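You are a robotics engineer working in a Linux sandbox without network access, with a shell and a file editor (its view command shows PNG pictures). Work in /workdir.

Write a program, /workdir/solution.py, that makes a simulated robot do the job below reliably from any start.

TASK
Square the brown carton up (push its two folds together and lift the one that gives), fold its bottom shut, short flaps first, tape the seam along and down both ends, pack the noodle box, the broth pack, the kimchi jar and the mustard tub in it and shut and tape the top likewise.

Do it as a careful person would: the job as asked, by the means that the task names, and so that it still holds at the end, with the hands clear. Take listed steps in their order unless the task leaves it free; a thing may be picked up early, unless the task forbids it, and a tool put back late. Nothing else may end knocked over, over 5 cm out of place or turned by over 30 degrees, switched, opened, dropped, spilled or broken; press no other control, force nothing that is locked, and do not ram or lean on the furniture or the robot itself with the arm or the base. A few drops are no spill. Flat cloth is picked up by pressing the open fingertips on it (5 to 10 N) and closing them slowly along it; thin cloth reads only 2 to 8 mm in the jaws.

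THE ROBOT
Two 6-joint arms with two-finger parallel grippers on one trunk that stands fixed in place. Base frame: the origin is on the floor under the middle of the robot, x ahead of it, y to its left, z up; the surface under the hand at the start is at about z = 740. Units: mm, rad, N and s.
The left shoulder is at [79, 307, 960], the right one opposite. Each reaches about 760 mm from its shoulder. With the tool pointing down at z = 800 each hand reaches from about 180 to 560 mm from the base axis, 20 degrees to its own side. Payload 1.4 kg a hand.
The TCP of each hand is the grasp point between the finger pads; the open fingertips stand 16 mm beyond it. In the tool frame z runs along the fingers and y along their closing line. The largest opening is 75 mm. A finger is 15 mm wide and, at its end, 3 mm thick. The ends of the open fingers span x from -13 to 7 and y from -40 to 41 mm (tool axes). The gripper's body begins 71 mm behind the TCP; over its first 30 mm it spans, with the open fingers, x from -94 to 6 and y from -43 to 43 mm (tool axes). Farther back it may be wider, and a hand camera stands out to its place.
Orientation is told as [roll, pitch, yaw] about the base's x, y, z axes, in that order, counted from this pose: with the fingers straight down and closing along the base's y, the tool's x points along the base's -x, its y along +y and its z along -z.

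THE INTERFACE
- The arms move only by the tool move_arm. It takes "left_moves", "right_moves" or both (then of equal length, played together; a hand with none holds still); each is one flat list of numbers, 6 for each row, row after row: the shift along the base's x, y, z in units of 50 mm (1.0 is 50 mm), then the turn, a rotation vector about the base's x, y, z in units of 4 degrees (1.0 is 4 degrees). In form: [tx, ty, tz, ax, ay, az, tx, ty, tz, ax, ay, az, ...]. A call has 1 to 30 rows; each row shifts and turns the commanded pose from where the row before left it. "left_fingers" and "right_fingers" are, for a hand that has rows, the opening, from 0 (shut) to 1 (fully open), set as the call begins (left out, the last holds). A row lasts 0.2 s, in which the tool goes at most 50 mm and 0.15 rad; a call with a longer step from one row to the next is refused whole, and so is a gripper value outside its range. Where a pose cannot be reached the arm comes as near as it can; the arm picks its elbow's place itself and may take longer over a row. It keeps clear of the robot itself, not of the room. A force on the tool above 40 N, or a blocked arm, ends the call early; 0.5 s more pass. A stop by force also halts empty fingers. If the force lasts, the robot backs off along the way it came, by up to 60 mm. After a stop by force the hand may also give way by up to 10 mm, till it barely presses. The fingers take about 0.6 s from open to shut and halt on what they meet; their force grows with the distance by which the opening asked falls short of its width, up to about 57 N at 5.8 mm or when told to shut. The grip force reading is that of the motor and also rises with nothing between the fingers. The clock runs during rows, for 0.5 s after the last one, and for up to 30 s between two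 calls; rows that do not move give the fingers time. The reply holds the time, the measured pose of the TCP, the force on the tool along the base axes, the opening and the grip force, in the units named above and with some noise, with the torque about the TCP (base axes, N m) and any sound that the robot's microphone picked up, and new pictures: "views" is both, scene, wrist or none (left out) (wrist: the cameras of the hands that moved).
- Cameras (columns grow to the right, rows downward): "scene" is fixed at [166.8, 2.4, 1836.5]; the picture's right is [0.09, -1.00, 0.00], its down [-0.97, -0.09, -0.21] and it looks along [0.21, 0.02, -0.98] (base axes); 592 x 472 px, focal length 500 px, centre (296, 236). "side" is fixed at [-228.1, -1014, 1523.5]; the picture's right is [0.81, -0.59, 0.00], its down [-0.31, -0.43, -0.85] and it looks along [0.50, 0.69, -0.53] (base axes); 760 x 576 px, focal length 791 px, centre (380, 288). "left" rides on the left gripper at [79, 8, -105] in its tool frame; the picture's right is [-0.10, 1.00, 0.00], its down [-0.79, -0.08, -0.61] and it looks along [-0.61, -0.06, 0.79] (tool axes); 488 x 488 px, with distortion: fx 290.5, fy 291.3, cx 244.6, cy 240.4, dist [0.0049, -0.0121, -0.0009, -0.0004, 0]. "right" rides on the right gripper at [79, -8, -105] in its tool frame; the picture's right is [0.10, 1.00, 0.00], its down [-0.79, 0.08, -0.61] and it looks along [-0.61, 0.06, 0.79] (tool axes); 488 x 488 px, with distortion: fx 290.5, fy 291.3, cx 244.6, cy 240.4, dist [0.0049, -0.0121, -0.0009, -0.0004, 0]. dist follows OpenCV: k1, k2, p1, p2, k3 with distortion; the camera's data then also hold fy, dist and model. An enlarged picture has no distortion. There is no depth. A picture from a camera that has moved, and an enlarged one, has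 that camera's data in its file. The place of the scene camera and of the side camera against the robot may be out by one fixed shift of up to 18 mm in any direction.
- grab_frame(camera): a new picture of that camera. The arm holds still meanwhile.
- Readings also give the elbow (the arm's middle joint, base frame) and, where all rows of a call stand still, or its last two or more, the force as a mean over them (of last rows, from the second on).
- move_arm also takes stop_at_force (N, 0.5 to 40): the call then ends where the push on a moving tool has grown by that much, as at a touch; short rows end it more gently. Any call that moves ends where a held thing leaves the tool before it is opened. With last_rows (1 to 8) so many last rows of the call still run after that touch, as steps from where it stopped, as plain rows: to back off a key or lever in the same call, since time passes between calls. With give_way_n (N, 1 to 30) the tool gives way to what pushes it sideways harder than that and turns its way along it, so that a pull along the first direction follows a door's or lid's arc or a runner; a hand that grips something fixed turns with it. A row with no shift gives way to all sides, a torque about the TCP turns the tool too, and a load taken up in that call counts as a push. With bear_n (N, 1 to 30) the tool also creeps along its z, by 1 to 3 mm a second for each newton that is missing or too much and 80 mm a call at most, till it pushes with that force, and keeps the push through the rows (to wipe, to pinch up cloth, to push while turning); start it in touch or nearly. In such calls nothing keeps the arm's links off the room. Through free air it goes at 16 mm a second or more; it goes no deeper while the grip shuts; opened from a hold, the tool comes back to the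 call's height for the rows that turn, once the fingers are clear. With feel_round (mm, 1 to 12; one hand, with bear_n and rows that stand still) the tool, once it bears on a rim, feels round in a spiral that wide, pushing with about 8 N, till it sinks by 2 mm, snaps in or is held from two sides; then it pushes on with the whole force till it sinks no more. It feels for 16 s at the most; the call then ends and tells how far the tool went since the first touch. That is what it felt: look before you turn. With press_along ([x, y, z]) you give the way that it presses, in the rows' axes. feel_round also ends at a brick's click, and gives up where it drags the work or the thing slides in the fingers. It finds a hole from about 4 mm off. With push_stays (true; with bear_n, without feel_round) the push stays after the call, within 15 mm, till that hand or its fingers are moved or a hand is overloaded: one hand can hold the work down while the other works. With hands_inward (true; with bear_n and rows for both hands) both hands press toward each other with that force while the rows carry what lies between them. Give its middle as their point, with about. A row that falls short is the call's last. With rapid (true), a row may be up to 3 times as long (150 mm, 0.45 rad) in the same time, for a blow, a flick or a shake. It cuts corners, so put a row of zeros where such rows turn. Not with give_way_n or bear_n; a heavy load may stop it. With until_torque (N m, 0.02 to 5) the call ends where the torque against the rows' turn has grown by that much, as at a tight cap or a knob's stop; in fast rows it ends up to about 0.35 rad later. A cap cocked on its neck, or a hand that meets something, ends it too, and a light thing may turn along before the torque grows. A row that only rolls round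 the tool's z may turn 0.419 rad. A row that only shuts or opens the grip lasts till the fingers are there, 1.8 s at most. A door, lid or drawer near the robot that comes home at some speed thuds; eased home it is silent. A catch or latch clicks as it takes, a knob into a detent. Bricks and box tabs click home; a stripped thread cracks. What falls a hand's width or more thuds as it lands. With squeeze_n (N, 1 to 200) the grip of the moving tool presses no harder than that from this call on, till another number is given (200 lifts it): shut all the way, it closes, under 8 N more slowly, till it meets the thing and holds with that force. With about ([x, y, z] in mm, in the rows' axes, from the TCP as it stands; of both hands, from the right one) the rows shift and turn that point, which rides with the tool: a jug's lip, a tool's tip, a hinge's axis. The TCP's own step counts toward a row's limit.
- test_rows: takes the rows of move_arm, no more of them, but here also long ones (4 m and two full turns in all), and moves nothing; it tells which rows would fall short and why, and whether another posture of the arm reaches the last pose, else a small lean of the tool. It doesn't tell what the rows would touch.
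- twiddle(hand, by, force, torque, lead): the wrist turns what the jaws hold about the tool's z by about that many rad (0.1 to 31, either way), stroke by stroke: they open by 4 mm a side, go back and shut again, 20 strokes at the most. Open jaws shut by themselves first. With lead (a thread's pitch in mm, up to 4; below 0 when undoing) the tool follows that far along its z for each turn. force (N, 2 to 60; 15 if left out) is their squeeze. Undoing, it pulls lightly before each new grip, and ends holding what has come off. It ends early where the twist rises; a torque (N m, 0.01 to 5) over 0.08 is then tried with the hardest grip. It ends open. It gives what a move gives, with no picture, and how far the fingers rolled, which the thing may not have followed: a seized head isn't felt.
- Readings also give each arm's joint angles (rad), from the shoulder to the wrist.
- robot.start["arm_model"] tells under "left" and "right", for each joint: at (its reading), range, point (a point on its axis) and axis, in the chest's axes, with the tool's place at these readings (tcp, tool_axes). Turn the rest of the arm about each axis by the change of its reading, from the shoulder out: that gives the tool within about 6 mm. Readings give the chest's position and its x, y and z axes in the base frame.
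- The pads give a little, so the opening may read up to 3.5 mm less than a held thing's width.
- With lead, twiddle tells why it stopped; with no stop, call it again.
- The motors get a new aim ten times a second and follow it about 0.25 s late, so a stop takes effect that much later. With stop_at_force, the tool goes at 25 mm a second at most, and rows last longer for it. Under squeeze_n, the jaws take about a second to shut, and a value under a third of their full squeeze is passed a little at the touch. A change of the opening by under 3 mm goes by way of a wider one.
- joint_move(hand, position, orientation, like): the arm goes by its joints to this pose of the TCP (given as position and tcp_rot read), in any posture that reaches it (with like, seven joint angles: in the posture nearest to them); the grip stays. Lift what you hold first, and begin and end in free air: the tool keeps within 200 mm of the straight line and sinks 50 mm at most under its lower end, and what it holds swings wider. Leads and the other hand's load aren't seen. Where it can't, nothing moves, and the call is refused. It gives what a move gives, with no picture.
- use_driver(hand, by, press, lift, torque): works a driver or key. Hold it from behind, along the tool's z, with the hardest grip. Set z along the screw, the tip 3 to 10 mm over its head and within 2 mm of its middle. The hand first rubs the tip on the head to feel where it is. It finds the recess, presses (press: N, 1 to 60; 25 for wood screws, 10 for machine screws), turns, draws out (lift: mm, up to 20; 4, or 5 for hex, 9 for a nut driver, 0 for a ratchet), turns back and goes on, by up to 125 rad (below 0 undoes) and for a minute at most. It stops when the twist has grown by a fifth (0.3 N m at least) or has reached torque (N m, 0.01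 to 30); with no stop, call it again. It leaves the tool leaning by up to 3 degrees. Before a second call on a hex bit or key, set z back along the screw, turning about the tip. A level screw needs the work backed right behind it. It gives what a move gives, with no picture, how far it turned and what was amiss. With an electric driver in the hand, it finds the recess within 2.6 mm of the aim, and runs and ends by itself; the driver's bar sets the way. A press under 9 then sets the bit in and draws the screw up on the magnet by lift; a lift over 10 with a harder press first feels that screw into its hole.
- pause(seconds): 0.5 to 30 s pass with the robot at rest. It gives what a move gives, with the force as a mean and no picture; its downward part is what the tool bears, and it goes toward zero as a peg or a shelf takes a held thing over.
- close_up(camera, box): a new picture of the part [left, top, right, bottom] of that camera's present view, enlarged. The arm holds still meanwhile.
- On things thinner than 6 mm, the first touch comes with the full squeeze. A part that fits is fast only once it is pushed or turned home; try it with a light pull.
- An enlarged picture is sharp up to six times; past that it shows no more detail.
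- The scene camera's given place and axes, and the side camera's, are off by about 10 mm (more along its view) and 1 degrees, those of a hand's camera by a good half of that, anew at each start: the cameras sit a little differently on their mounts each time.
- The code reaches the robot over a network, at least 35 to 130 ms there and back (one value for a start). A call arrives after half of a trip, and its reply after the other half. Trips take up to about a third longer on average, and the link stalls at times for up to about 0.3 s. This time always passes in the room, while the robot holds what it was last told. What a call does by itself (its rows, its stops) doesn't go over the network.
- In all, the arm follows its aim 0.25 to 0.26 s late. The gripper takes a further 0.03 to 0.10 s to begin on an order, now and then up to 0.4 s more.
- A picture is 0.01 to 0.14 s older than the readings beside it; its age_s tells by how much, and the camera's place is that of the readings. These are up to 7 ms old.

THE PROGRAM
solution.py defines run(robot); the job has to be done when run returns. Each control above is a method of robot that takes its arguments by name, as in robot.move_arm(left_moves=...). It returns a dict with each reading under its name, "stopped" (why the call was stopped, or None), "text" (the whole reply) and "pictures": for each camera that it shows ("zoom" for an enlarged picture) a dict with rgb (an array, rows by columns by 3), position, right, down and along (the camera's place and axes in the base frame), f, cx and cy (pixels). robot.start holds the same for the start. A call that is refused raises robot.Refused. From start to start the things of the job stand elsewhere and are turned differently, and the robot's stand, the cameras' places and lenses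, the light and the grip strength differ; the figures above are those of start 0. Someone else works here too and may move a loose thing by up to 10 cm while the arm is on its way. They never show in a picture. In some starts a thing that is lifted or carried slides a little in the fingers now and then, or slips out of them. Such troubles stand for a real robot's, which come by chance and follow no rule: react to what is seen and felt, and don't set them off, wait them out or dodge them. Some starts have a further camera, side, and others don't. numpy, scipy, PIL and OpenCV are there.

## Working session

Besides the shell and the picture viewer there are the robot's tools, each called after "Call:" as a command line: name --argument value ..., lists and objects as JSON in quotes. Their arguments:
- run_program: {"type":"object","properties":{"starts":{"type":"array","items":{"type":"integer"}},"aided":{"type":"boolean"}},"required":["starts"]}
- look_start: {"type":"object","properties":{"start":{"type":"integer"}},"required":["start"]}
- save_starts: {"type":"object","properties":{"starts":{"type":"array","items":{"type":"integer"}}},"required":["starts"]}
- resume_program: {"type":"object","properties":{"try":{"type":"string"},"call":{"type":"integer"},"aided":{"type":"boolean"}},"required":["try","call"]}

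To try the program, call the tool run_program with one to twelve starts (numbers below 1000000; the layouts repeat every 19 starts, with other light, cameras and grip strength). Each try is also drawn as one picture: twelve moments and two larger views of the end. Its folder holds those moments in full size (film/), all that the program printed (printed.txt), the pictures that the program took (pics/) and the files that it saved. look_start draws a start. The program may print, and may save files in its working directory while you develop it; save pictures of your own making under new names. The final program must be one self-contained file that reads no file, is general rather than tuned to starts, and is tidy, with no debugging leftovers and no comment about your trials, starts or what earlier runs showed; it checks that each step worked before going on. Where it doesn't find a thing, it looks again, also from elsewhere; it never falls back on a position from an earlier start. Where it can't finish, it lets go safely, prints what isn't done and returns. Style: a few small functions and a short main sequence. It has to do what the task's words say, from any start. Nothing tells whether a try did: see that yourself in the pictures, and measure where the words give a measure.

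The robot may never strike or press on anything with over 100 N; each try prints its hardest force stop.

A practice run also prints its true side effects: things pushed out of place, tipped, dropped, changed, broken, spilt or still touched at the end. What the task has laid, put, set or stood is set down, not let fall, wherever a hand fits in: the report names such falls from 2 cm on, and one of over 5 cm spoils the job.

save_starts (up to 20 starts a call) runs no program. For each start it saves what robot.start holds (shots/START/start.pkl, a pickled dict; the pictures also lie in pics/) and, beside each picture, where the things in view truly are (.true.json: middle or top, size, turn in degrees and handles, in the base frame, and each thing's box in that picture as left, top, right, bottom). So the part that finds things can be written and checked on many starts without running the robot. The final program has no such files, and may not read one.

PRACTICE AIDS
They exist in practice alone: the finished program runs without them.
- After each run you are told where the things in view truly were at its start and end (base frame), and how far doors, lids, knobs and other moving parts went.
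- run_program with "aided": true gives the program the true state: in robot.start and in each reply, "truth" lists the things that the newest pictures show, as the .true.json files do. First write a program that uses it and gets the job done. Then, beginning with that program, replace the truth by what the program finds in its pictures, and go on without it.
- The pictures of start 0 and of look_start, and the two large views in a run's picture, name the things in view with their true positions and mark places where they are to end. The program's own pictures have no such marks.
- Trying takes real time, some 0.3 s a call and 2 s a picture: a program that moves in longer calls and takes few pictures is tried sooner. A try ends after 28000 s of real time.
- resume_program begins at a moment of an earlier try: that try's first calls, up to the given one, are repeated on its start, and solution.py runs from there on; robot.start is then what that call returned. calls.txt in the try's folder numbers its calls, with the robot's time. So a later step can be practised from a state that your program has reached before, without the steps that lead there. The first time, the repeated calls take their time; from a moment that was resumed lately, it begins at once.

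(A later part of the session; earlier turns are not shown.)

```bash
cd /workdir && cat src/carton.py
```

```text
# ---------------------------------------------------------------- making the carton

def choose_station(scene):
    """Where the carton is to stand: between the table's edge and the leaflet, clear of the gun, and within both arms' reach."""
    def x_of(line):
        return line.origin[0] + (line.origin[1] + 150) * line.along[1]

    x = max(x_of(scene.edge) + 125, np.clip(x_of(scene.leaflet) - 150, 370, 400))
    reach = SHOULDER['left'][1] - np.sqrt(580 ** 2 - (x - SHOULDER['left'][0]) ** 2)
    scene.station = Frame(x, max(reach, scene.carton.origin[1] - 20, scene.gun.home.world(Gun.ROLL)[1] + 260), 90)


def drag(scene, goal):
    """Slide the flat carton to a goal, with a fingertip of each hand pressing on it."""
    rig, flat = scene.rig, scene.carton
    spots = {hand: vec(125 * hand.sign, np.clip((flat.at(125 * hand.sign)[0] - 340) / -flat.across[0], -105, 0), 9)
             for hand in rig.hands}

    def on_card(hand, share, lift, pull=0):
        P, ahead = (flat.toward(goal, k).world(spots[hand]) + lift * Z for k in (share, share + 0.1))
        R = hand.leaned(P, aim(slant(hand.outward(P), 15 * (hand.sign > 0)), -hand.outward(P)))
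        return hand.pose(P, R, pull * unit(ahead - P))

    rig.gather(on_card, (0, 130), 0, 0)
    rig.both(on_card, (0, 16))
    rig.both(on_card, *[(0, 16)] * 14, *[(k / 6, 16, 3.5) for k in range(7)], (1, 16), speed=75, bear_n=6, press_along=DOWNWARD)
    rig.play({hand: [(hand.p + 40 * Z, hand.R)] for hand in rig.hands})
    rig.sync()
    rig.both(on_card, (1, 130))
    scene.carton = goal


def lay_ready(scene):
    """Make room round the flat carton and lay it straight before the station."""
    x, y, _ = scene.station.origin
    goal = Frame(x, max(scene.carton.origin[1], y - 105, scene.gun.home.world(Gun.ROLL)[1] + 322), 90)
    for _ in range(4):
        flat = scene.carton
        left, near, _ = goal.local(flat.origin)
        ready = -14 < left < 28 and abs(near) < 24 and abs(flat.azimuth - 90) < 6
        end = flat if ready else goal
        fold, swept = end.moved(FLAT.size[0] / 2), [Zone(flat.toward(end, k / 3), *FLAT.size[:2], margin=15) for k in range(4)]
        opened = [Zone(fold.moved(b=-25), 150, 190), Zone(fold.moved(-sidestep(scene, end)), 210, 290), turning_zone(scene)]
        clear(scene, swept + opened, within=0 if ready else 8)
        if ready:
            return scene.carton
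        drag(scene, goal.moved(4))
        scene.find_carton()
    raise Failed('the flat carton would not slide into place')


def sidestep(scene, flat):
    """How far the carton is pulled to the right while it opens."""
    return np.clip(flat.origin[1] + SHORT / 2 - scene.station.origin[1], 0, 90)


def opening(hand, fold, R, side, deg, squeeze, down=0, ahead=0):
    """The aim that holds the carton's right fold, which lay at fold, opened by an angle."""
    P = fold + SHORT * ((cos(2) - cos(deg)) * side + (sin(deg) - sin(2)) * Z)
    diagonal = unit((LONG + SHORT * cos(deg)) * side - SHORT * sin(deg) * Z)
    return hand.pose(P, R, squeeze * diagonal - down * Z + ahead * side)


def pry(hand, post, table, R, side):
    """Push the right fold toward the post and lift it till it gives; gives where it lay.
    Pushed too low, the carton rises shut; too high, the finger slips over the fold."""
    def advance(*angles, speed=40):
        hand.go(*[opening(hand, fold, R, side, deg, np.interp(deg, (20, 40), (22, 7))) for deg in angles], speed=speed)
        return (hand.where() - fold) @ side

    height, step, last = 9.0, 2.2, 0
    for _ in range(6):
        hand.settle(table + height * Z, R)
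        while (post - hand.where()) @ side > 392:
            hand.touch(((post - hand.where()) @ side - 345) * side, 3)
        fold = hand.where()
        held = (post - fold) @ side > 355 and advance(2) < 32 and advance(4, 7, 12, 20, speed=20) < 50
        if held and advance(25, 30, 35, 40, 45) > 46:
            return fold
        table = table + ((post - table) @ side - 402) * side
        if held:
            advance(35, 25, 15, 8, 2)
        else:
            hand.go(hand.pose(hand.where() + 20 * Z, R), hand.pose(table + 45 * Z, R), speed=100)
        way = 1 if held else -1
        step /= 2 if way == -last else 1
        height, last = height + way * step, way
    raise Failed('neither fold would give')


def square_up(scene):
    """The left hand stands as a post at one fold; the right one pushes the other fold against it and lifts it."""
    flat, rig = lay_ready(scene), scene.rig
    left, right, side = rig.left, rig.right, flat.along
    axes = {hand: aim(-0.3 * flat.across - 0.38 * hand.sign * side - 0.85 * Z, flat.across) for hand in rig.hands}

    def beside(hand, height):
        return hand.pose(flat.at(hand.sign * (FLAT.size[0] / 2 + 17), 0, height), axes[hand])

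    def opened(*how):
        return opening(right, fold, axes[right], side, *how)

    rig.gather(beside, [150], 4, 0)
    rig.both(beside, [24])
    table = right.lower(40, 5)
    right.leave(20 * Z)
    left.lower(40, 5)
    post = left.lower(15, 15, push_stays=True)
    check(max(table[2], post[2]) < TABLE + 14, 'the fingers did not meet the table')
    fold = pry(right, post, table, axes[right], side)
    right.go(*[opened(deg, 7) for deg in range(50, 71, 5)], speed=60)
    left.leave(20 * Z)
    step = -sidestep(scene, flat) * side
    rig.play({hand: [(hand.p + step, hand.R)] for hand in rig.hands}, speed=60)
    fold = fold + step
    right.go(*[opened(deg, 5, (deg - 70) * 0.4) for deg in range(75, 91, 5)], speed=60)
    left.leave(25 * side + 40 * Z)
    left.shift(100 * side + 120 * Z)
    right.go(*[opened(deg, 0, np.interp(deg, (90, 140), (8, 4)), np.interp(deg, (90, 140), (2.5, 0))) for deg in range(95, 146, 5)], speed=60)
    rig.pause(8)
    right.go(*[opened(deg, 0, np.interp(deg, (90, 135), (0, 5))) for deg in range(140, 89, -5)], speed=60)
    right.leave(60 * Z - 30 * side)
    scene.carton = Frame(*(fold + (SHORT + LONG / 2) * side)[:2], flat.azimuth)


def stand_up(scene, height):
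    """Pinch the lying carton's upper near flap and stand the carton on its far end, at the station."""
    clear(scene, [turning_zone(scene)])
    hand, tube, half = scene.rig.left, scene.carton, (height + FLAP) / 2
    first, last = tube.origin + half * X, scene.station.origin - OUTER_SHORT / 2 * X

    def axes(pitch):
        ahead = turn(Y, pitch) @ X
        return aim(ahead - Y, ahead + Y)

    def tipped(share, body, pitch, lift):
        hinge = first + share * (last - first) + turn(Y, body) @ vec(-height, 0, 155) + lift * Z
        return hand.pose(hinge - 52 * turn(Y, pitch) @ X + 45 * Y, axes(pitch), point=TCP)

    P, back = tube.at(45, half, 155) + turn(Y, 45) @ vec(20, 0, 26), -60 * axes(45)[:, 2]
    hand.go(*hand.route(P + back, axes(45), P[2] + 70, TCP), jaws=OPENING)
    hand.go(hand.pose(P, axes(45), point=TCP), speed=100)
    hand.go(tipped(0, 8, 45, 0), jaws=0, speed=70, squeeze_n=200)
    hand.go(tipped(0.36, 20, 45, 8), tipped(0.7, 35, 48, 20), tipped(1, 55, 68, 20), speed=120)
    hand.go(tipped(1, 60, 72, 0), tipped(1, 70, 78, -1), tipped(1, 80, 81, -1), tipped(1, 90, 84, 0), speed=70)
    hand.grip(38)
    hand.leave(-70 * hand.R[:, 2])
    hand.go(*hand.rise(TABLE + height + FLAP + 30))
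    scene.carton = scene.station


def fold_short_flaps(scene, height):
    """Each hand bends a short flap far past level and holds it there, so that it springs back to about level."""
    rig, top = scene.rig, scene.carton.moved(z=height)

    def on_flap(hand, deg, r=56):
        out = hand.sign * top.along
        normal = cos(deg) * out + sin(deg) * Z
        P = top.at(hand.sign * (LONG / 2 - r * sin(deg)), 0, r * cos(deg) - CARD) + 8 * normal
        z = slant(-out, np.interp(deg, (0, 90, 135, 160), (42, 40, 30, 18)), -top.across, np.interp(deg, (-25, 40), (12, 3)))
        return hand.pose(P, aim(z, out), -np.interp(deg, (-5, 15), (0, 3)) * normal)

    rig.gather(on_flap, (-30, 115), 49, 49)
    rig.both(on_flap, (-30, 62), *[[deg] for deg in (0, 20, 40, 65, 90, 110, 130, 145, 156)], speed=80)
    rig.pause(8)
    depth = max(top.local(hand.where())[2] for hand in rig.hands)
    rig.both(on_flap, [145], [130], [110], [90], [45], (10, 110), (-20, 130), speed=120)
    check(depth < -35, 'a short flap would not go in')
    scene.find_carton(folded(height, 0, 0))


def fold_long_flaps(scene, height):
    """Each hand in turn bends a long flap down to level, so that it stays leaning in, while the other backs the carton up."""
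    turn_to(scene, height, 90, 6, leeway=6)
    rig, top = scene.rig, scene.carton.moved(z=height)
    steps = (-7, 56), (0, 56, 3), (15, 55, 6), (42, 50, 6), (48, 30, 6), (46, 8, 7)

    def on_flap(hand, inward, above, force=0, away=0):
        out, deg = -hand.sign * top.across, azimuth_of((abs(above), max(inward + 7, 0)))
        P = top.at(z=above) + (SHORT / 2 - inward) * out + away * (top.along if hand.sign > 0 else Z / 3)
        if hand.sign > 0:
            z = slant(-top.along, np.interp(deg, (0, 90), (64, 50)), out, np.interp(deg, (0, 60), (3, -10)))
        else:
            z = slant(-out, np.interp(deg, (0, 60), (38 if above > 0 else 32, 50)))
        return hand.pose(P, aim(z, top.across), -force * (cos(deg) * out + sin(deg) * Z))

    rig.gather(on_flap, (-35, 70, 0, 150), 0, OPENING)
    for hand, other, low, aside in ((rig.right, rig.left, 16, 30), (rig.left, rig.right, -18, 0)):
        rig.play({hand: [on_flap(hand, -30, 56)], other: [on_flap(other, -25, z, 0, aside) for z in (56, low)]}, speed=150)
        rig.play({hand: [on_flap(hand, *step) for step in steps],
                  other: [on_flap(other, -7, low, force, aside) for force in (0, 3, 4.5, 3, 1, 0)]}, speed=60)
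        rig.pause(3)
        reached = top.local(hand.where())[2]
        rig.play({hand: [on_flap(hand, *step) for step in ((40, 30, 2), (25, 55), (5, 80), (-25, 80))],
                  other: [on_flap(other, -25, z, 0, aside) for z in (low, 56, 80)]}, speed=120)
        check(reached < 22, 'a long flap would not go down')
    rig.both(on_flap, (-10, 110, 0, 100))
    found = scene.find_carton(folded(height, 49, 49), folded(height, 0, 49), folded(height, 49, 0))
    check(abs(top.local(found.origin)[1]) < 35, 'a long flap would not give')


def swivel(scene, height, goal, force):
    """Squeeze the carton's ends between the fingertips and turn it on the table to a goal."""
    clear(scene, [turning_zone(scene)])
    rig, start = scene.rig, scene.carton

    def at_end(hand, share, gap, push=0, z=-25):
        box = start.toward(goal, share)
        lean, ahead = (31, 15) if hand.sign > 0 else np.array([25, 22]) + (box.azimuth - 90) / 55 * vec(-7.5, 30)
        fingers = slant(-hand.sign * box.along, lean, -box.across, ahead)
        R = turn(fingers, 25 * (hand.sign > 0)) @ aim(fingers, box.across)
        return hand.pose(box.at(hand.sign * (116 + gap), 0, height + z), R, -hand.sign * push * box.along)

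    rig.gather(at_end, (0, 45, 0, 90), 0, 0)
    rig.squeeze(at_end, [0], [[k / 6] for k in range(1, 7)], force, 90)
    rig.both(at_end, (1, 45, 0, 90))
    scene.carton = goal


def turn_to(scene, height, azimuth, force, leeway=0):
    """Bring the carton onto the station at an azimuth; each new try allows a little more."""
    goal = scene.station.moved(by=azimuth - 90)
    for k in range(leeway, leeway + 5):
        off = azimuth - scene.carton.azimuth
        if scene.carton.distance(goal) < 18 + 3 * k and abs(off) < 3.5 + k:
            return
        if k < leeway + 4:
            attempt(scene, swivel, height, goal.moved(by=np.clip(off, -2, 2)), force)
            scene.find_carton()
    raise Failed('the carton would not turn')


def lay_down(scene):
    """Lift the carton by two fingertips near its near wall, so that it swings onto its far wall, and set it down."""
    turn_to(scene, UPTURNED, 91, 6)
    rig, box = scene.rig, scene.carton

    def pivot(hand, share, across, z, pitch, gap, push):
        place = box.toward(scene.station, share)
        ahead = cos(pitch) * -place.across - sin(pitch) * Z
        fingers = cos(36) * ahead - hand.sign * sin(36) * place.along
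        R = turn(fingers, -25 * hand.sign) @ aim(fingers, np.cross(place.along, ahead))
        return hand.pose(place.at(hand.sign * (116 + gap), across, z), R, -hand.sign * push * place.along)

    rig.gather(pivot, (0, 36, 250, 55, 45, 0), 0, 0)
    steps = [(0, 33, 163, 64), (0.5, 27, 194, 78), (1, 20, 182, 88), (1, 18, 152, 88), (1, 0, 136, 95), (1, -22, 116, 100)]
    rig.squeeze(pivot, (0, 36, 134, 55), steps, 6, 80)
    rig.both(pivot, (1, -22, 250, 75, 50, 0))
    scene.carton = scene.station.moved(b=15)


def turn_over(scene):
    """Lay the carton on its side and stand it on its taped bottom, as far as the camera shows that to be needed."""
    on_side, on_end = lying(UPRIGHT), standing(UPRIGHT + FLAP)
    for _ in range(2 * TRIES + 1):
        if scene.state is on_side:
            attempt(scene, stand_up, UPRIGHT)
            scene.find_carton(on_end, on_side)
        elif scene.is_shut():
            attempt(scene, lay_down)
            scene.find_carton(on_side, on_end)
        else:
            return
    raise Failed('the carton would not turn over')
```

```bash
cd /workdir && cat src/kin.py src/vision.py
```

```text
"""Square up, fold, tape, pack and shut a carton with two arms.

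Millimetres, newtons and degrees in the robot's base frame; joint angles are in radians.
"""
import re
from collections import namedtuple
from itertools import product

import cv2
import numpy as np
from scipy.ndimage import binary_fill_holes, distance_transform_edt, uniform_filter1d
from scipy.optimize import least_squares
from scipy.spatial.transform import Rotation

TABLE = 740.0
X, Y, Z = np.eye(3)
ZERO = np.zeros(3)
DOWN, DOWNWARD = np.diag([-1.0, 1.0, -1.0]), [0, 0, -1]
RAD = np.pi / 180


class Failed(Exception):
    """A step of the job did not work."""


def check(condition, complaint):
    if not condition:
        raise Failed(complaint)


# ---------------------------------------------------------------- geometry

def vec(*a):
    return np.array(a, float)


def norm(v):
    return np.linalg.norm(v)


def unit(v):
    return np.asarray(v, float) / norm(v)


def sin(deg):
    return np.sin(deg * RAD)


def cos(deg):
    return np.cos(deg * RAD)


def azimuth_of(v):
    return np.arctan2(v[1], v[0]) / RAD


def turn(axis, deg):
    return cv2.Rodrigues(unit(axis) * deg * RAD)[0]


def rotvec(R):
    return Rotation.from_matrix(R).as_rotvec()


def aim(z, x):
    """Tool axes with the fingers along z and the camera's side toward x."""
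    z = unit(z)
    x = unit(x - np.dot(x, z) * z)
    return np.column_stack([x, np.cross(z, x), z])


def slant(toward, by, ahead=X, then=0):
    """Straight down, leaned toward one level direction and then about it toward another."""
    return sin(by) * toward + cos(by) * (sin(then) * ahead - cos(then) * Z)


def block(length, width, height, at=ZERO):
    return np.array(list(product((-length / 2, length / 2), (-width / 2, width / 2), (0, height)))) + at


def drum(width, height, at=ZERO):
    return np.array([(width / 2 * cos(a), width / 2 * sin(a), z) for a in range(0, 360, 15) for z in (0, height)]) + at


def grid(length, width, step):
    """Level offsets of up to a length and a width either way."""
    return np.array(list(product(np.arange(-length, length + 0.1, step), np.arange(-width, width + 0.1, step), [0])))


class Frame:
    """Where something stands: a point under its middle and the azimuth of its length."""

    def __init__(self, x, y, azimuth=0.0, z=TABLE):
        self.origin, self.azimuth = vec(x, y, z), azimuth
        self.axes = turn(Z, azimuth)
        self.along, self.across = self.axes[:, 0], self.axes[:, 1]

    def at(self, a=0, b=0, z=0):
        return self.origin + self.axes @ vec(a, b, z)

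    def world(self, points):
        return self.origin + points @ self.axes.T

    def local(self, points):
        return (points - self.origin) @ self.axes

    def moved(self, a=0, b=0, z=0, by=0):
        x, y, z = self.at(a, b, z)
        return Frame(x, y, self.azimuth + by, z)

    def facing(self, azimuth, period=180):
        """The same, counted the way round that is nearest to an azimuth."""
        return self.moved(by=period * round((azimuth - self.azimuth) / period))

    def toward(self, other, share):
        return self.moved(*share * self.local(other.origin), by=share * (other.azimuth - self.azimuth))

    def distance(self, other):
        return norm((other.origin - self.origin)[:2])


class Zone:
    """An upright block of space, with its corners rounded by a margin."""

    def __init__(self, frame, length, width, height=500, margin=0):
        self.frame, self.half, self.height, self.margin = frame, vec(length, width) / 2, height, margin

    def gap(self, points):
        local = self.frame.local(points)
        beside = np.linalg.norm(np.maximum(abs(local[:, :2]) - self.half, 0), axis=1) - self.margin
        return np.hypot(np.maximum(beside, 0), np.maximum(local[:, 2] - self.height, 0)).min()


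# ---------------------------------------------------------------- the arms

SHOULDER = {'left': vec(60, 300, 960), 'right': vec(60, -300, 960)}
LINKS = [(Z, 20 * X), (Y, 264 * Z), (Y, 252.2 * Z), (Y, 73.9 * Z), (X, ZERO), (Z, vec(44, 0, 166.3))]
LIMITS = np.array([[-2.5, 2.5], [-1.536, 2.06], [0.38, 2.814], [-1.296, 1.776], [-1.536, 1.536], [-2.06, 2.06]])
STIFFNESS = vec(400, 400, 400, 13, 10.5, 10) * 1000
TCP, TIP = ZERO, vec(-3, 0, 16)
OPENING = 75.0


def chain(side, q):
    """Axis and place of each joint, and the tool's pose, at these joint angles."""
    p, R, hinges = SHOULDER[side], np.eye(3), []
    for (axis, link), angle in zip(LINKS, q):
        hinges.append((R @ axis, p))
        R = R @ turn(axis, angle / RAD)
        p = p + R @ link
    return hinges, (p, R)


def joints(side, p, R):
    """The six joint angles for a tool pose, elbow up; the arm is stretched where the pose is too far."""
    upper, fore, wrist = (link[2] for _, link in LINKS[1:4])
    w = p - R @ LINKS[5][1] - SHOULDER[side]
    L = turn(Z, -azimuth_of(w)) @ R
    pitch = np.arctan2(L[0, 2], L[2, 2]) % (2 * np.pi)
    r = np.hypot(w[0], w[1]) - LINKS[0][1][0] - wrist * np.sin(pitch)
    h = w[2] - wrist * np.cos(pitch)
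    bend = np.arccos(np.clip((r * r + h * h - upper ** 2 - fore ** 2) / (2 * upper * fore), -1, 1))
    lift = np.arctan2(r, h) - np.arctan2(fore * np.sin(bend), upper + fore * np.cos(bend))
    across = vec(np.cos(pitch), 0, -np.sin(pitch))
    roll = np.arctan2(-across @ L[:, 1], across @ L[:, 0])
    return vec(azimuth_of(w) * RAD, lift, bend, pitch - lift - bend, -np.arcsin(L[1, 2]), roll)


def slack(side, p, R):
    """How far (rad) the tightest joint is from its end at this pose; below 0: out of reach."""
    q = joints(side, p, R)
    return min((q - LIMITS[:, 0]).min(), (LIMITS[:, 1] - q).min())


def posture(side, P, R, point=TIP, bend=np.zeros(6), margin=0.05):
    """Joint angles that bring a point of the tool to P and leave room for a bend, with axes as near to R as they can be."""
    low, high = LIMITS[:, 0] + margin - np.minimum(bend, 0), LIMITS[:, 1] - margin - np.maximum(bend, 0)
    q = joints(side, P - R @ point, R)

    def miss(q):
        p, Q = chain(side, q)[1]
        return np.r_[p + Q @ point - P, 30 * rotvec(Q @ R.T)]

    return q if np.all((low <= q) & (q <= high)) else least_squares(miss, np.clip(q, low, high), bounds=(low, high), ftol=1e-3).x


def nearest(side, p, R):
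    """A pose, or where it is out of reach one near it that is not."""
    return (p, R) if slack(side, p, R) > 0.02 else chain(side, posture(side, p + R @ TIP, R, margin=0.02))[1]


# ---------------------------------------------------------------- seeing

class Shape:
    """How a thing looks: its convex parts, the turn after which they look the same, its own colour and
    that colour's share of it, and the colours inside and outside its outline."""

    def __init__(self, parts, period, colour, share, inside='thing', outside='table'):
        self.parts, self.period, self.colour, self.share = parts, period, colour, share
        self.inside, self.outside = inside, outside
        self.size = np.ptp(np.vstack(parts), axis=0)


class View:
    """A picture with its camera, sorted by colour."""

    def __init__(self, picture, shift=ZERO):
        self.origin = picture['position'] + shift
        self.axes = np.column_stack([picture[k] for k in ('right', 'down', 'along')])
        self.lens = np.array([[picture['f'], 0, picture['cx']], [0, picture.get('fy', picture['f']), picture['cy']], Z])
        rgb = picture['rgb']
        if picture.get('dist') is not None:
            rgb = cv2.undistort(rgb, self.lens, np.array(picture['dist'], float))
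        r, g, b = np.log(cv2.GaussianBlur(rgb.astype(np.float32), (0, 0), 0.7) + 12).transpose(2, 0, 1)
        green, warm, light = g - (r + b) / 2, (r - b) / 2, (r + g + b) / 3
        white = (abs(green) < 0.04) & (abs(warm) < 0.12) & (light > 4)
        if white.mean() > 0.003:
            warm = warm - np.median(warm[white])
        table = (green > 0.1) & (abs(warm) < 0.1)
        light = light - (np.median(light[table]) if table.mean() > 0.01 else np.percentile(light, 70))
        table = (green - warm > np.interp(light, (-1, 0, 0.3), (0.1, 0.075, 0.04))) & (green + warm > 0.03) & (abs(warm) < 0.15)
        dark = (light < -0.35) & ~table & (abs(warm) < 0.13) & (green > -0.1)
        red = (green < -0.12) & (warm > 0.15)
        brown = (warm > 0.12) & (green > -0.06) & (green < 0.16) & ~table
        grey = (light < 0.1) & ~table & (abs(warm) < 0.1) & (green > -0.1)
        masks = {'table': table, 'dark': dark, 'light': ~dark, 'thing': ~table & ~dark, 'grey': grey, 'not grey': ~grey,
                 'red': red, 'not red': ~red & ~dark, 'brown': brown, 'not brown': ~brown,
                 'pale': (light > -0.1) & ~table & (abs(warm - 0.03) < 0.12) & (green > -0.05),
                 'tape': (warm > 0.25) & (green > 0.08) & (green < 0.62 * warm),
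                 'blue': warm < -0.17, 'yellow': (green > 0.16) & (warm > 0.2), 'lightness': light}
        self.masks = {name: mask.astype(np.float32) for name, mask in masks.items()}

    def project(self, P):
        seen = (P - self.origin) @ self.axes @ self.lens.T
        return seen[..., :2] / np.maximum(seen[..., 2:], 1)

    def sample(self, mask, pixels):
        return cv2.remap(self.masks[mask], pixels.astype(np.float32), None, cv2.INTER_LINEAR)

    def outline(self, parts):
        """Points along the common outline of convex parts, and the way out at each in the picture."""
        points, normals, hulls = [], [], []
        for part in parts:
            pixels = self.project(part).astype(np.float32)
            hull = cv2.convexHull(pixels, returnPoints=False).ravel()
            hulls.append(pixels[hull])
            for i, j in zip(hull, np.roll(hull, -1)):
                step = pixels[j] - pixels[i]
                count = int(np.clip(norm(step) / 3, 1, 60))
                points += [part[i] + (part[j] - part[i]) * (k + 0.5) / count for k in range(count)]
                normals += [unit((step[1], -step[0]))] * count
        points, normals = np.array(points), np.array(normals)
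        outer = [all(cv2.pointPolygonTest(hull, tuple(pixel), False) < 0 for hull in hulls) for pixel in self.project(points) + 3 * normals]
        return points[outer], normals[outer]

    def ignore(self, decoys):
        """Leave out pixels that are brown without the carton; count glare between card, and all that card encloses, as carton."""
        card = np.maximum(self.masks['brown'], self.masks['tape']) * ~decoys
        faces = cv2.morphologyEx(card, cv2.MORPH_OPEN, np.ones((15, 15)))
        card = np.maximum(card, cv2.morphologyEx(faces, cv2.MORPH_CLOSE, np.ones((35, 35))) * (1 - self.masks['table']) * self.masks['light'])
        card = binary_fill_holes(cv2.morphologyEx(card, cv2.MORPH_CLOSE, np.ones((5, 5)))) | decoys
        self.masks['brown'], self.masks['not brown'] = (card & ~decoys).astype(np.float32), (~card).astype(np.float32)

    def edges(self, pixels, normals, reach, inside, outside):
        """How far out from each pixel the inside gives way to the outside, and whether it does."""
        steps = np.arange(-reach - 4, reach + 4.1, 0.5)
        lines = pixels[:, None] + steps[:, None] * normals[:, None]
        inner, outer = (uniform_filter1d(self.sample(mask, lines), 5) for mask in (inside, outside))
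        score = inner[:, :-12] * outer[:, 12:] * (1 - 0.25 * abs(steps[6:-6]) / reach)
        best = steps[6:-6][score.argmax(1)]
        weight = score ** 4 * (abs(steps[6:-6] - best[:, None]) < 4) + 1e-9
        return weight @ steps[6:-6] / weight.sum(1), score.max(1) > 0.5

    def slide(self, points, normals, offsets, mask, step):
        """The offset that puts most points of an outline on the border of a mask, and their share."""
        pixels = self.project(points + offsets[:, None])
        shares = (self.sample(mask, pixels - step * normals) * (1 - self.sample(mask, pixels + step * normals))).mean(1)
        return offsets[shares.argmax()], shares.max()

    def fit(self, parts, origin, axes, spread, reach, inside, outside):
        """Shift and turn a model till its outline lies on edges; spread: how far (mm, degrees) it may be off.
        Gives its origin, its axes and the share of its outline that was found."""
        def posed(points, x):
            return origin + x[:3] + (points - origin) @ Rotation.from_rotvec(x[3:] * RAD).as_matrix().T

        parts, x = [origin + part @ axes.T for part in parts], np.zeros(6)
        pixel = norm(origin - self.origin) / self.lens[0, 0]
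        for share in (1, 1, 0.6, 0.4, 0.25, 0.15, 0.1):
            points, normals = self.outline([posed(part, x) for part in parts])
            pixels = self.project(points)
            width = max(3.0, round(share * reach / pixel))
            gaps, found = self.edges(pixels, normals, width, inside, outside)
            points = origin + (points - origin - x[:3]) @ Rotation.from_rotvec(x[3:] * RAD).as_matrix()
            slopes = np.column_stack([((self.project(posed(points, x + d)) - pixels) * normals).sum(1) for d in np.eye(6)])
            step, prior = np.zeros(6), np.diag(30 / np.square(spread))
            for _ in range(4):
                weights = found / (1 + np.square((gaps - slopes @ step) / (0.4 * width)))
                step = np.linalg.solve(slopes.T * weights @ slopes + prior, slopes.T @ (weights * gaps) - prior @ x)
            x = x + step
        visible = np.mean(sum(self.sample(mask, pixels[:, None]) for mask in (inside, outside)) > 0.5)
        support = np.mean(found & (abs(gaps - slopes @ step) < max(1.5, 2.5 / pixel))) / max(visible, 0.75)
        return origin + x[:3], Rotation.from_rotvec(x[3:] * RAD).as_matrix() @ axes, support

    def guesses(self, shape, near, radius):
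        """The likeliest places of a shape within a radius, with their scores, from a map of the picture at its height."""
        cell = max(3.0, shape.size[:2].min() / 25)
        extent = int(np.linalg.norm(np.vstack(shape.parts)[:, :2], axis=1).max() / cell) + 6
        span = np.arange(-int(radius / cell) - extent, int(radius / cell) + extent + 1) * cell
        grid = np.stack(np.broadcast_arrays(near[0] + span, near[1] + span[:, None], TABLE + 0.7 * shape.size[2]), -1)
        maps = [self.sample(name, self.project(grid)) for name in (shape.colour, shape.inside, shape.outside)]
        azimuths, scores = np.arange(0, shape.period, 10), []
        for azimuth in azimuths:
            body = np.zeros((2 * extent + 1,) * 2, np.float32)
            for part in shape.parts:
                corners = np.round((part @ turn(Z, azimuth).T)[:, :2] / cell + extent).astype(np.int32)
                cv2.fillConvexPoly(body, cv2.convexHull(corners), 1)
            rim = cv2.dilate(body, np.ones((9, 9))) - cv2.dilate(body, np.ones((3, 3)))
            colour, filled, free = (cv2.filter2D(m, -1, kernel / kernel.sum()) for m, kernel in zip(maps, (body, body, rim)))
            scores.append(np.minimum(colour / shape.share, 1) * filled ** 2 * (0.2 + free))
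        best, guesses = np.max(scores, 0) * (np.hypot(span, span[:, None]) <= radius), []
        while best.max() > 0.15 and len(guesses) < 3:
            i, j = np.unravel_index(best.argmax(), best.shape)
            guesses.append((Frame(*grid[i, j, :2], azimuths[np.argmax([s[i, j] for s in scores])]), float(best[i, j])))
            cv2.circle(best, (int(j), int(i)), extent // 2, 0, -1)
        return guesses

    def match(self, shape, guess, depth, tilt):
        """The place near a guess where a shape fits, and the share of its outline found there."""
        spread, top = vec(30, 30, depth, tilt, tilt, 15), shape.size[2]
        origin, axes, support = self.fit(shape.parts, guess.origin, guess.axes, spread, 12 + top / 8, shape.inside, shape.outside)
        x, y, z = origin + top * (axes[:, 2] - Z)
        return Frame(x, y, azimuth_of(axes[:, 0]), z), support

    def misfit(self, shape, place):
        """How wide (pixels) the border is, on average, in which a shape at a place and the picture differ."""
        body = np.zeros_like(self.masks[shape.inside])
        for part in shape.parts:
            cv2.fillConvexPoly(body, cv2.convexHull(np.round(16 * self.project(place.world(part))).astype(np.int32)), 1, shift=4)
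        round_it = cv2.dilate(body, np.ones((61, 61))) - body
        return (body * self.masks[shape.outside] + round_it * self.masks[shape.inside]).sum() / (4 * np.sqrt(body.sum() + 1))

    def find(self, shape, near, radius, depth=1, tilt=0.01):
        """Where a shape stands, or None; depth and tilt: how far the table may seem out of place."""
        guesses = self.guesses(shape, near.origin, radius)
        guesses += [(guess.moved(by=near.azimuth - guess.azimuth), score) for guess, score in guesses[:1] if shape.period > 1]
        matches = [(*self.match(shape, guess, depth, tilt), score) for guess, score in guesses]
        frame, support, _ = max(matches, key=lambda m: m[1] * m[2], default=(None, 0, 0))
        return frame.facing(near.azimuth, shape.period) if support > 0.3 else None
```

```bash
cd /workdir && cat tools/dry.py tools/plan.py ed.py sum.sh lg.sh mt.sh tp.sh
```

```text
# dry run: how far pose() has to leave the wanted orientation, over stations
exec(open('/workdir/tools/off.py').read())
import traceback, collections
ROWS = set(); WORST = collections.OrderedDict()
class Robot:
    Refused = KeyError
    def __init__(s):
        s.pose = {side: chain(side, vec(sg * 1.1, -0.25, 1.65, 1.35, 0, 0))[1] for side, sg in (('left', 1), ('right', -1))}
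        s.start = s.reply()
    def reply(s):
        d = {'text': 'heard: rip rip snap', 'stopped': None, 't': 0}
        for side, (p, R) in s.pose.items():
            d[side + '_position'] = p; d[side + '_tcp_rot'] = Rotation.from_matrix(R @ DOWN.T).as_euler('xyz'); d[side + '_grip_width'] = 22
        return d
    def move_arm(s, **k):
        if 'hands_inward' in k: ROWS.add(len(k['left_moves']) // 6)
        for side in s.pose:
            p, R = s.pose[side]
            for r in np.reshape(k.get(side + '_moves', []), (-1, 6)):
                p, R = p + 50 * r[:3], cv2.Rodrigues(r[3:] * 4 * RAD)[0] @ R
            s.pose[side] = p, R
        return s.reply()
    def pause(s, **k): return s.reply()
_pose = Hand.pose
def pose(self, P, R, push=ZERO, point=TIP):
    out = _pose(self, P, R, push, point)
    st = [f for f in traceback.extract_stack() if f.filename == 'sol']
    if st[-1].name in ('sync',): return out
    q = posture(self.side, P, R, point); hinges, (p, Q) = chain(self.side, q)
    forces = [(P, push), (p + Q @ self.centre, self.weight * Z)]
    bend = vec(*[sum(axis @ np.cross(at - place, f) for at, f in forces) for axis, place in hinges]) / STIFFNESS
    q0 = joints(self.side, P - R @ point, R) + bend
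    p, Q = chain(self.side, posture(self.side, P, R, point, bend))[1]
    a, e = norm(rotvec(Q @ R.T)) / RAD, norm(p + Q @ point - P)
    key = next(f for f in st[::-1] if f.name in TOPS); key = '%s:%d %s' % (key.name, key.lineno - FIRST[key.name], self.side[0])
    j = int(np.argmin(np.minimum(q0 - LIMITS[:, 0], LIMITS[:, 1] - q0)))
    if a > WORST.get(key, (LIM,))[0]: WORST[key] = (a, e, j + 1)
    return out
Hand.pose = pose
LIM = 4
TOPS = 'bend_long_flaps stow stick stand_up fold_short_flaps fold_long_flaps swivel lay_down take put_down hold_both_flaps change_hold line_up up_first_end onto_top along_top down_last_end cut withdraw tape square_up pry drag pack'.split()
FIRST = {}
for i, l in enumerate(_src.split('\n')):
    m = re.match(r'\s*def (\w+)', l)
    if m: FIRST[m[1]] = i + 1
def check(c, m): pass
Strip.rips = lambda s: 9
def clear(*a, **k): pass
Hand.bear = lambda s, P, R, push, point=TIP, tries=6: (s.go(s.pose(P, R, push, point)), P + 12 * unit(push))[1]
def find_carton(self, likely=None, *o):
    self.rig.park(); self.state = likely or self.state; return self.carton
Scene.find_carton = find_carton; Scene.is_shut = lambda s: True
def trial(x, y, err=0, steps='stand short long tape lay stand2 short2 long2 tape2'):
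    WORST.clear()
    sc = Scene(Rig(Robot())); sc.station = Frame(x, y, 90); sc.carton = sc.station
    gun = sc.gun = Gun.__new__(Gun); gun.scene, gun.hand = sc, sc.rig.right
    gun.home = Frame(x - 30, y - 340); gun.place = gun.ready_place()
    def seize(grip):
        gun.grip = grip; gun.hand.go(gun.lying(gun.place, grip, 0)); gun.hand.weight, gun.hand.centre = 3.8, grip[1].T @ (gun.WEIGHT_AT - grip[0])
    gun.seize = seize; gun.sight = lambda *a: 0; gun.strip = None
    def turn_(scene, h, az, f):
        swivel(scene, h, scene.station.moved(by=az + err - 90), f)
    globals()['turn_to'] = turn_
    todo = dict(stand=lambda: stand_up(sc, UPTURNED), short=lambda: fold_short_flaps(sc, UPTURNED), long=lambda: fold_long_flaps(sc, UPTURNED), tape=lambda: tape(sc, UPTURNED, 6),
                lay=lambda: lay_down(sc), stand2=lambda: stand_up(sc, UPRIGHT), short2=lambda: fold_short_flaps(sc, UPRIGHT), long2=lambda: fold_long_flaps(sc, UPRIGHT), tape2=lambda: tape(sc, UPRIGHT, 9))
    out = []
    for s in steps.split():
        WORST.clear(); todo[s]()
        if WORST: out.append('  %-7s ' % s + '; '.join('%s %.0f°%s J%d' % (k, a, ' %.0fmm' % e if e > 2 else '', j) for k, (a, e, j) in WORST.items()))
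    print((x, y, err), round(azimuth_of(SHOULDER['left'] - sc.station.origin) + 19)); print('\n'.join(out))
if __name__ == '__main__':
    for x, y in ((370, -190), (400, -170), (430, -147), (400, -100)):
        for e in (-4, 4): trial(x, y, e)
    print(sorted(ROWS))
# offline planning test: the groceries are teleported with noise
exec(open('/workdir/tools/boxset.py').read())
import time
class Robot:
    Refused = KeyError
    def __init__(s):
        s.start = {'t': 0}
        for side, sg in (('left', 1), ('right', -1)):
            p, R = chain(side, vec(sg * 1.1, -0.25, 1.65, 1.35, 0, 0))[1]
            s.start[side + '_position'] = p; s.start[side + '_tcp_rot'] = Rotation.from_matrix(R @ DOWN.T).as_euler('xyz')
rng = np.random.default_rng(int(sys.argv[1]) if len(sys.argv) > 1 else 0)
OUT = []
def move_aside(scene, name, drawback):
    t = time.time(); grasp, place = plan_move(scene, name, drawback)
    OUT.append('%s>%d,%d(%.0f%s)' % (name[:3], *place.origin[:2], grasp[0], ' %.0fs' % (time.time() - t) if time.time() - t > 3 else ''))
    scene.things[name] = Frame(*place.origin[:2] + rng.normal(0, 4, 2), place.azimuth + rng.normal(0, 2))
    scene.mark_bare(GROCERIES[name], scene.things[name]); scene.room = 5 * distance_transform_edt(scene.bare)
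def drag(scene, goal): scene.carton = goal; OUT.append('drag')
def persist(scene, step, *a): step(scene, *a)
Scene.find_carton = lambda s, *a: s.carton
runs = {}
for run in sorted(glob.glob('/workdir/runs/06[5-9]_*') + glob.glob('/workdir/runs/07*_*')):
    L = open(run + '/log.txt').read() if os.path.exists(run + '/log.txt') else ''
    if 'survey  ->' in L and 'resumed' not in L: runs[int(run.split('start')[1]) % 19] = run, L
for k, (run, L) in sorted(runs.items()):
    if len(sys.argv) > 2 and str(k) not in sys.argv[2:]: continue
    sc = Scene(Rig(Robot())); sc.view = view_of(run, 3); OUT.clear()
    f = sc.view.find(FLAT, sc.carton, 300); sc.carton = Frame(*f.origin[:2], f.azimuth)
    sc.find_limits(); sc.find_decoys(); sc.mark_bare(FLAT, sc.carton); sc.find_groceries()
    m = re.search(r"wrist red tape F\((.*?),(.*?),.*?\|(.*?)\)", L)
    sc.gun = Gun.__new__(Gun); sc.gun.home = Frame(*map(float, m.groups())); choose_station(sc)
    for n in sc.things:
        if sc.things[n] is None:
            m = re.search(r"wrist %s F\((.*?),(.*?),.*?\|(.*?)\)" % n[:8], L); sc.things[n] = Frame(*map(float, m.groups())); sc.mark_bare(GROCERIES[n], sc.things[n])
    try:
        if len(sys.argv) > 2: print({n[:3]: show(f) for n, f in sc.things.items()}, show(sc.carton), show(sc.leaflet), show(sc.edge))
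        lay_ready(sc); OUT.append('|')
        sc.carton = sc.station.moved(*rng.normal(0, 8, 2)); sc.shape = standing(190)[1]
        for name in PACKING:
            for _ in range(2):
                if not packing_grasp(sc, name, sc.things[name]): bring_near(sc, name)
            check(packing_grasp(sc, name, sc.things[name]), 'cannot grip ' + name); sc.things.pop(name); OUT.append(';')
    except Failed as e: OUT.append('FAILED ' + str(e))
    print(k, run[-11:], show(sc.station), ' '.join(OUT), flush=True)
import sys
def sub(f, a, b, n=1):
    p='/workdir/src/'+f+'.py'; s=open(p).read()
    assert s.count(a)>=1, ('missing', f, a[:60])
    assert n==0 or s.count(a)==n, ('count', s.count(a), a[:60])
    open(p,'w').write(s.replace(a,b))
def between(f, a, z, b):
    p='/workdir/src/'+f+'.py'; s=open(p).read(); i=s.index(a); j=s.index(z,i) if z else len(s)
    open(p,'w').write(s[:i]+b+s[j:])
#!/bin/bash
# sum.sh RUN : one line or so per start
cd /workdir; for d in $(ls -d runs/$1_start* | sort -t t -k3 -n); do n=${d##*start}; echo "$n (L$((n%19))) $(grep -o 'SAVED step.*' $d/log.txt | tail -1) $(tail -1 $d/log.txt) sim $(grep -o '^ *[0-9]*#[0-9]*' $d/log.txt | tail -1)"; grep -E "FAILED" $d/log.txt | awk '{k=$0; sub(/^[^F]*FAILED/,"",k); sub(/.*FAILED/,"",k); if (k!=p) print "     " $0; p=k}' | cut -c1-${W:-200}; done
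#!/bin/bash
# lg.sh start [lines] : log of the newest run of a start
cd /workdir; d=$(ls -d runs/*_start$1 | tail -1); echo "== $d"; tail -${2:-60} $d/log.txt | cut -c1-${W:-190}
#!/bin/bash
# mt.sh start t0 t1 : moves between two sim times, compact
cd /workdir; d=$(ls -d runs/*_start$1 | tail -1); [ -n "$RUN" ] && d=runs/${RUN}_start$1
awk -F'#' -v a=$2 -v b=$3 '$1>=a && $1<=b' $d/moves.txt | sed -E 's/w22//; s/ +/ /g; s/\[ /[/g; s/; the commanded.*one//; s/r tip\[[^]]*\] (F.*ROLLER)/\1/' | if [ -z "$ANG" ]; then sed -E 's/ [lrfb][WBT]=[0-9-]*//g'; else cat; fi | cut -c1-${W:-130}
#!/bin/bash
# tp.sh RUN START [first last] : compact taping moves after each change_hold
awk '/change_hold/{f=1;n=0;print "\n--"} f&&n<'${4:-27}'{if(n>='${3:-8}')print;n++}' /workdir/runs/$1_start$2/moves.txt | sed -E 's/w22//; s/ +/ /g; s/\[ /[/g; s/r tip\[[^]]*\] (F.*ROLLER)/\1/; s/ [lrfb][WBT]=[0-9-]*//g; s/^ ?[0-9]*#[0-9]* //; s/ROLLER//; s/heard: //; s/^roll //; s/ *$//; s/ (871|79[0-9]) / /' | cut -c1-70 | tr '\n' ';' | sed 's/;--;/\n/g'; echo
```

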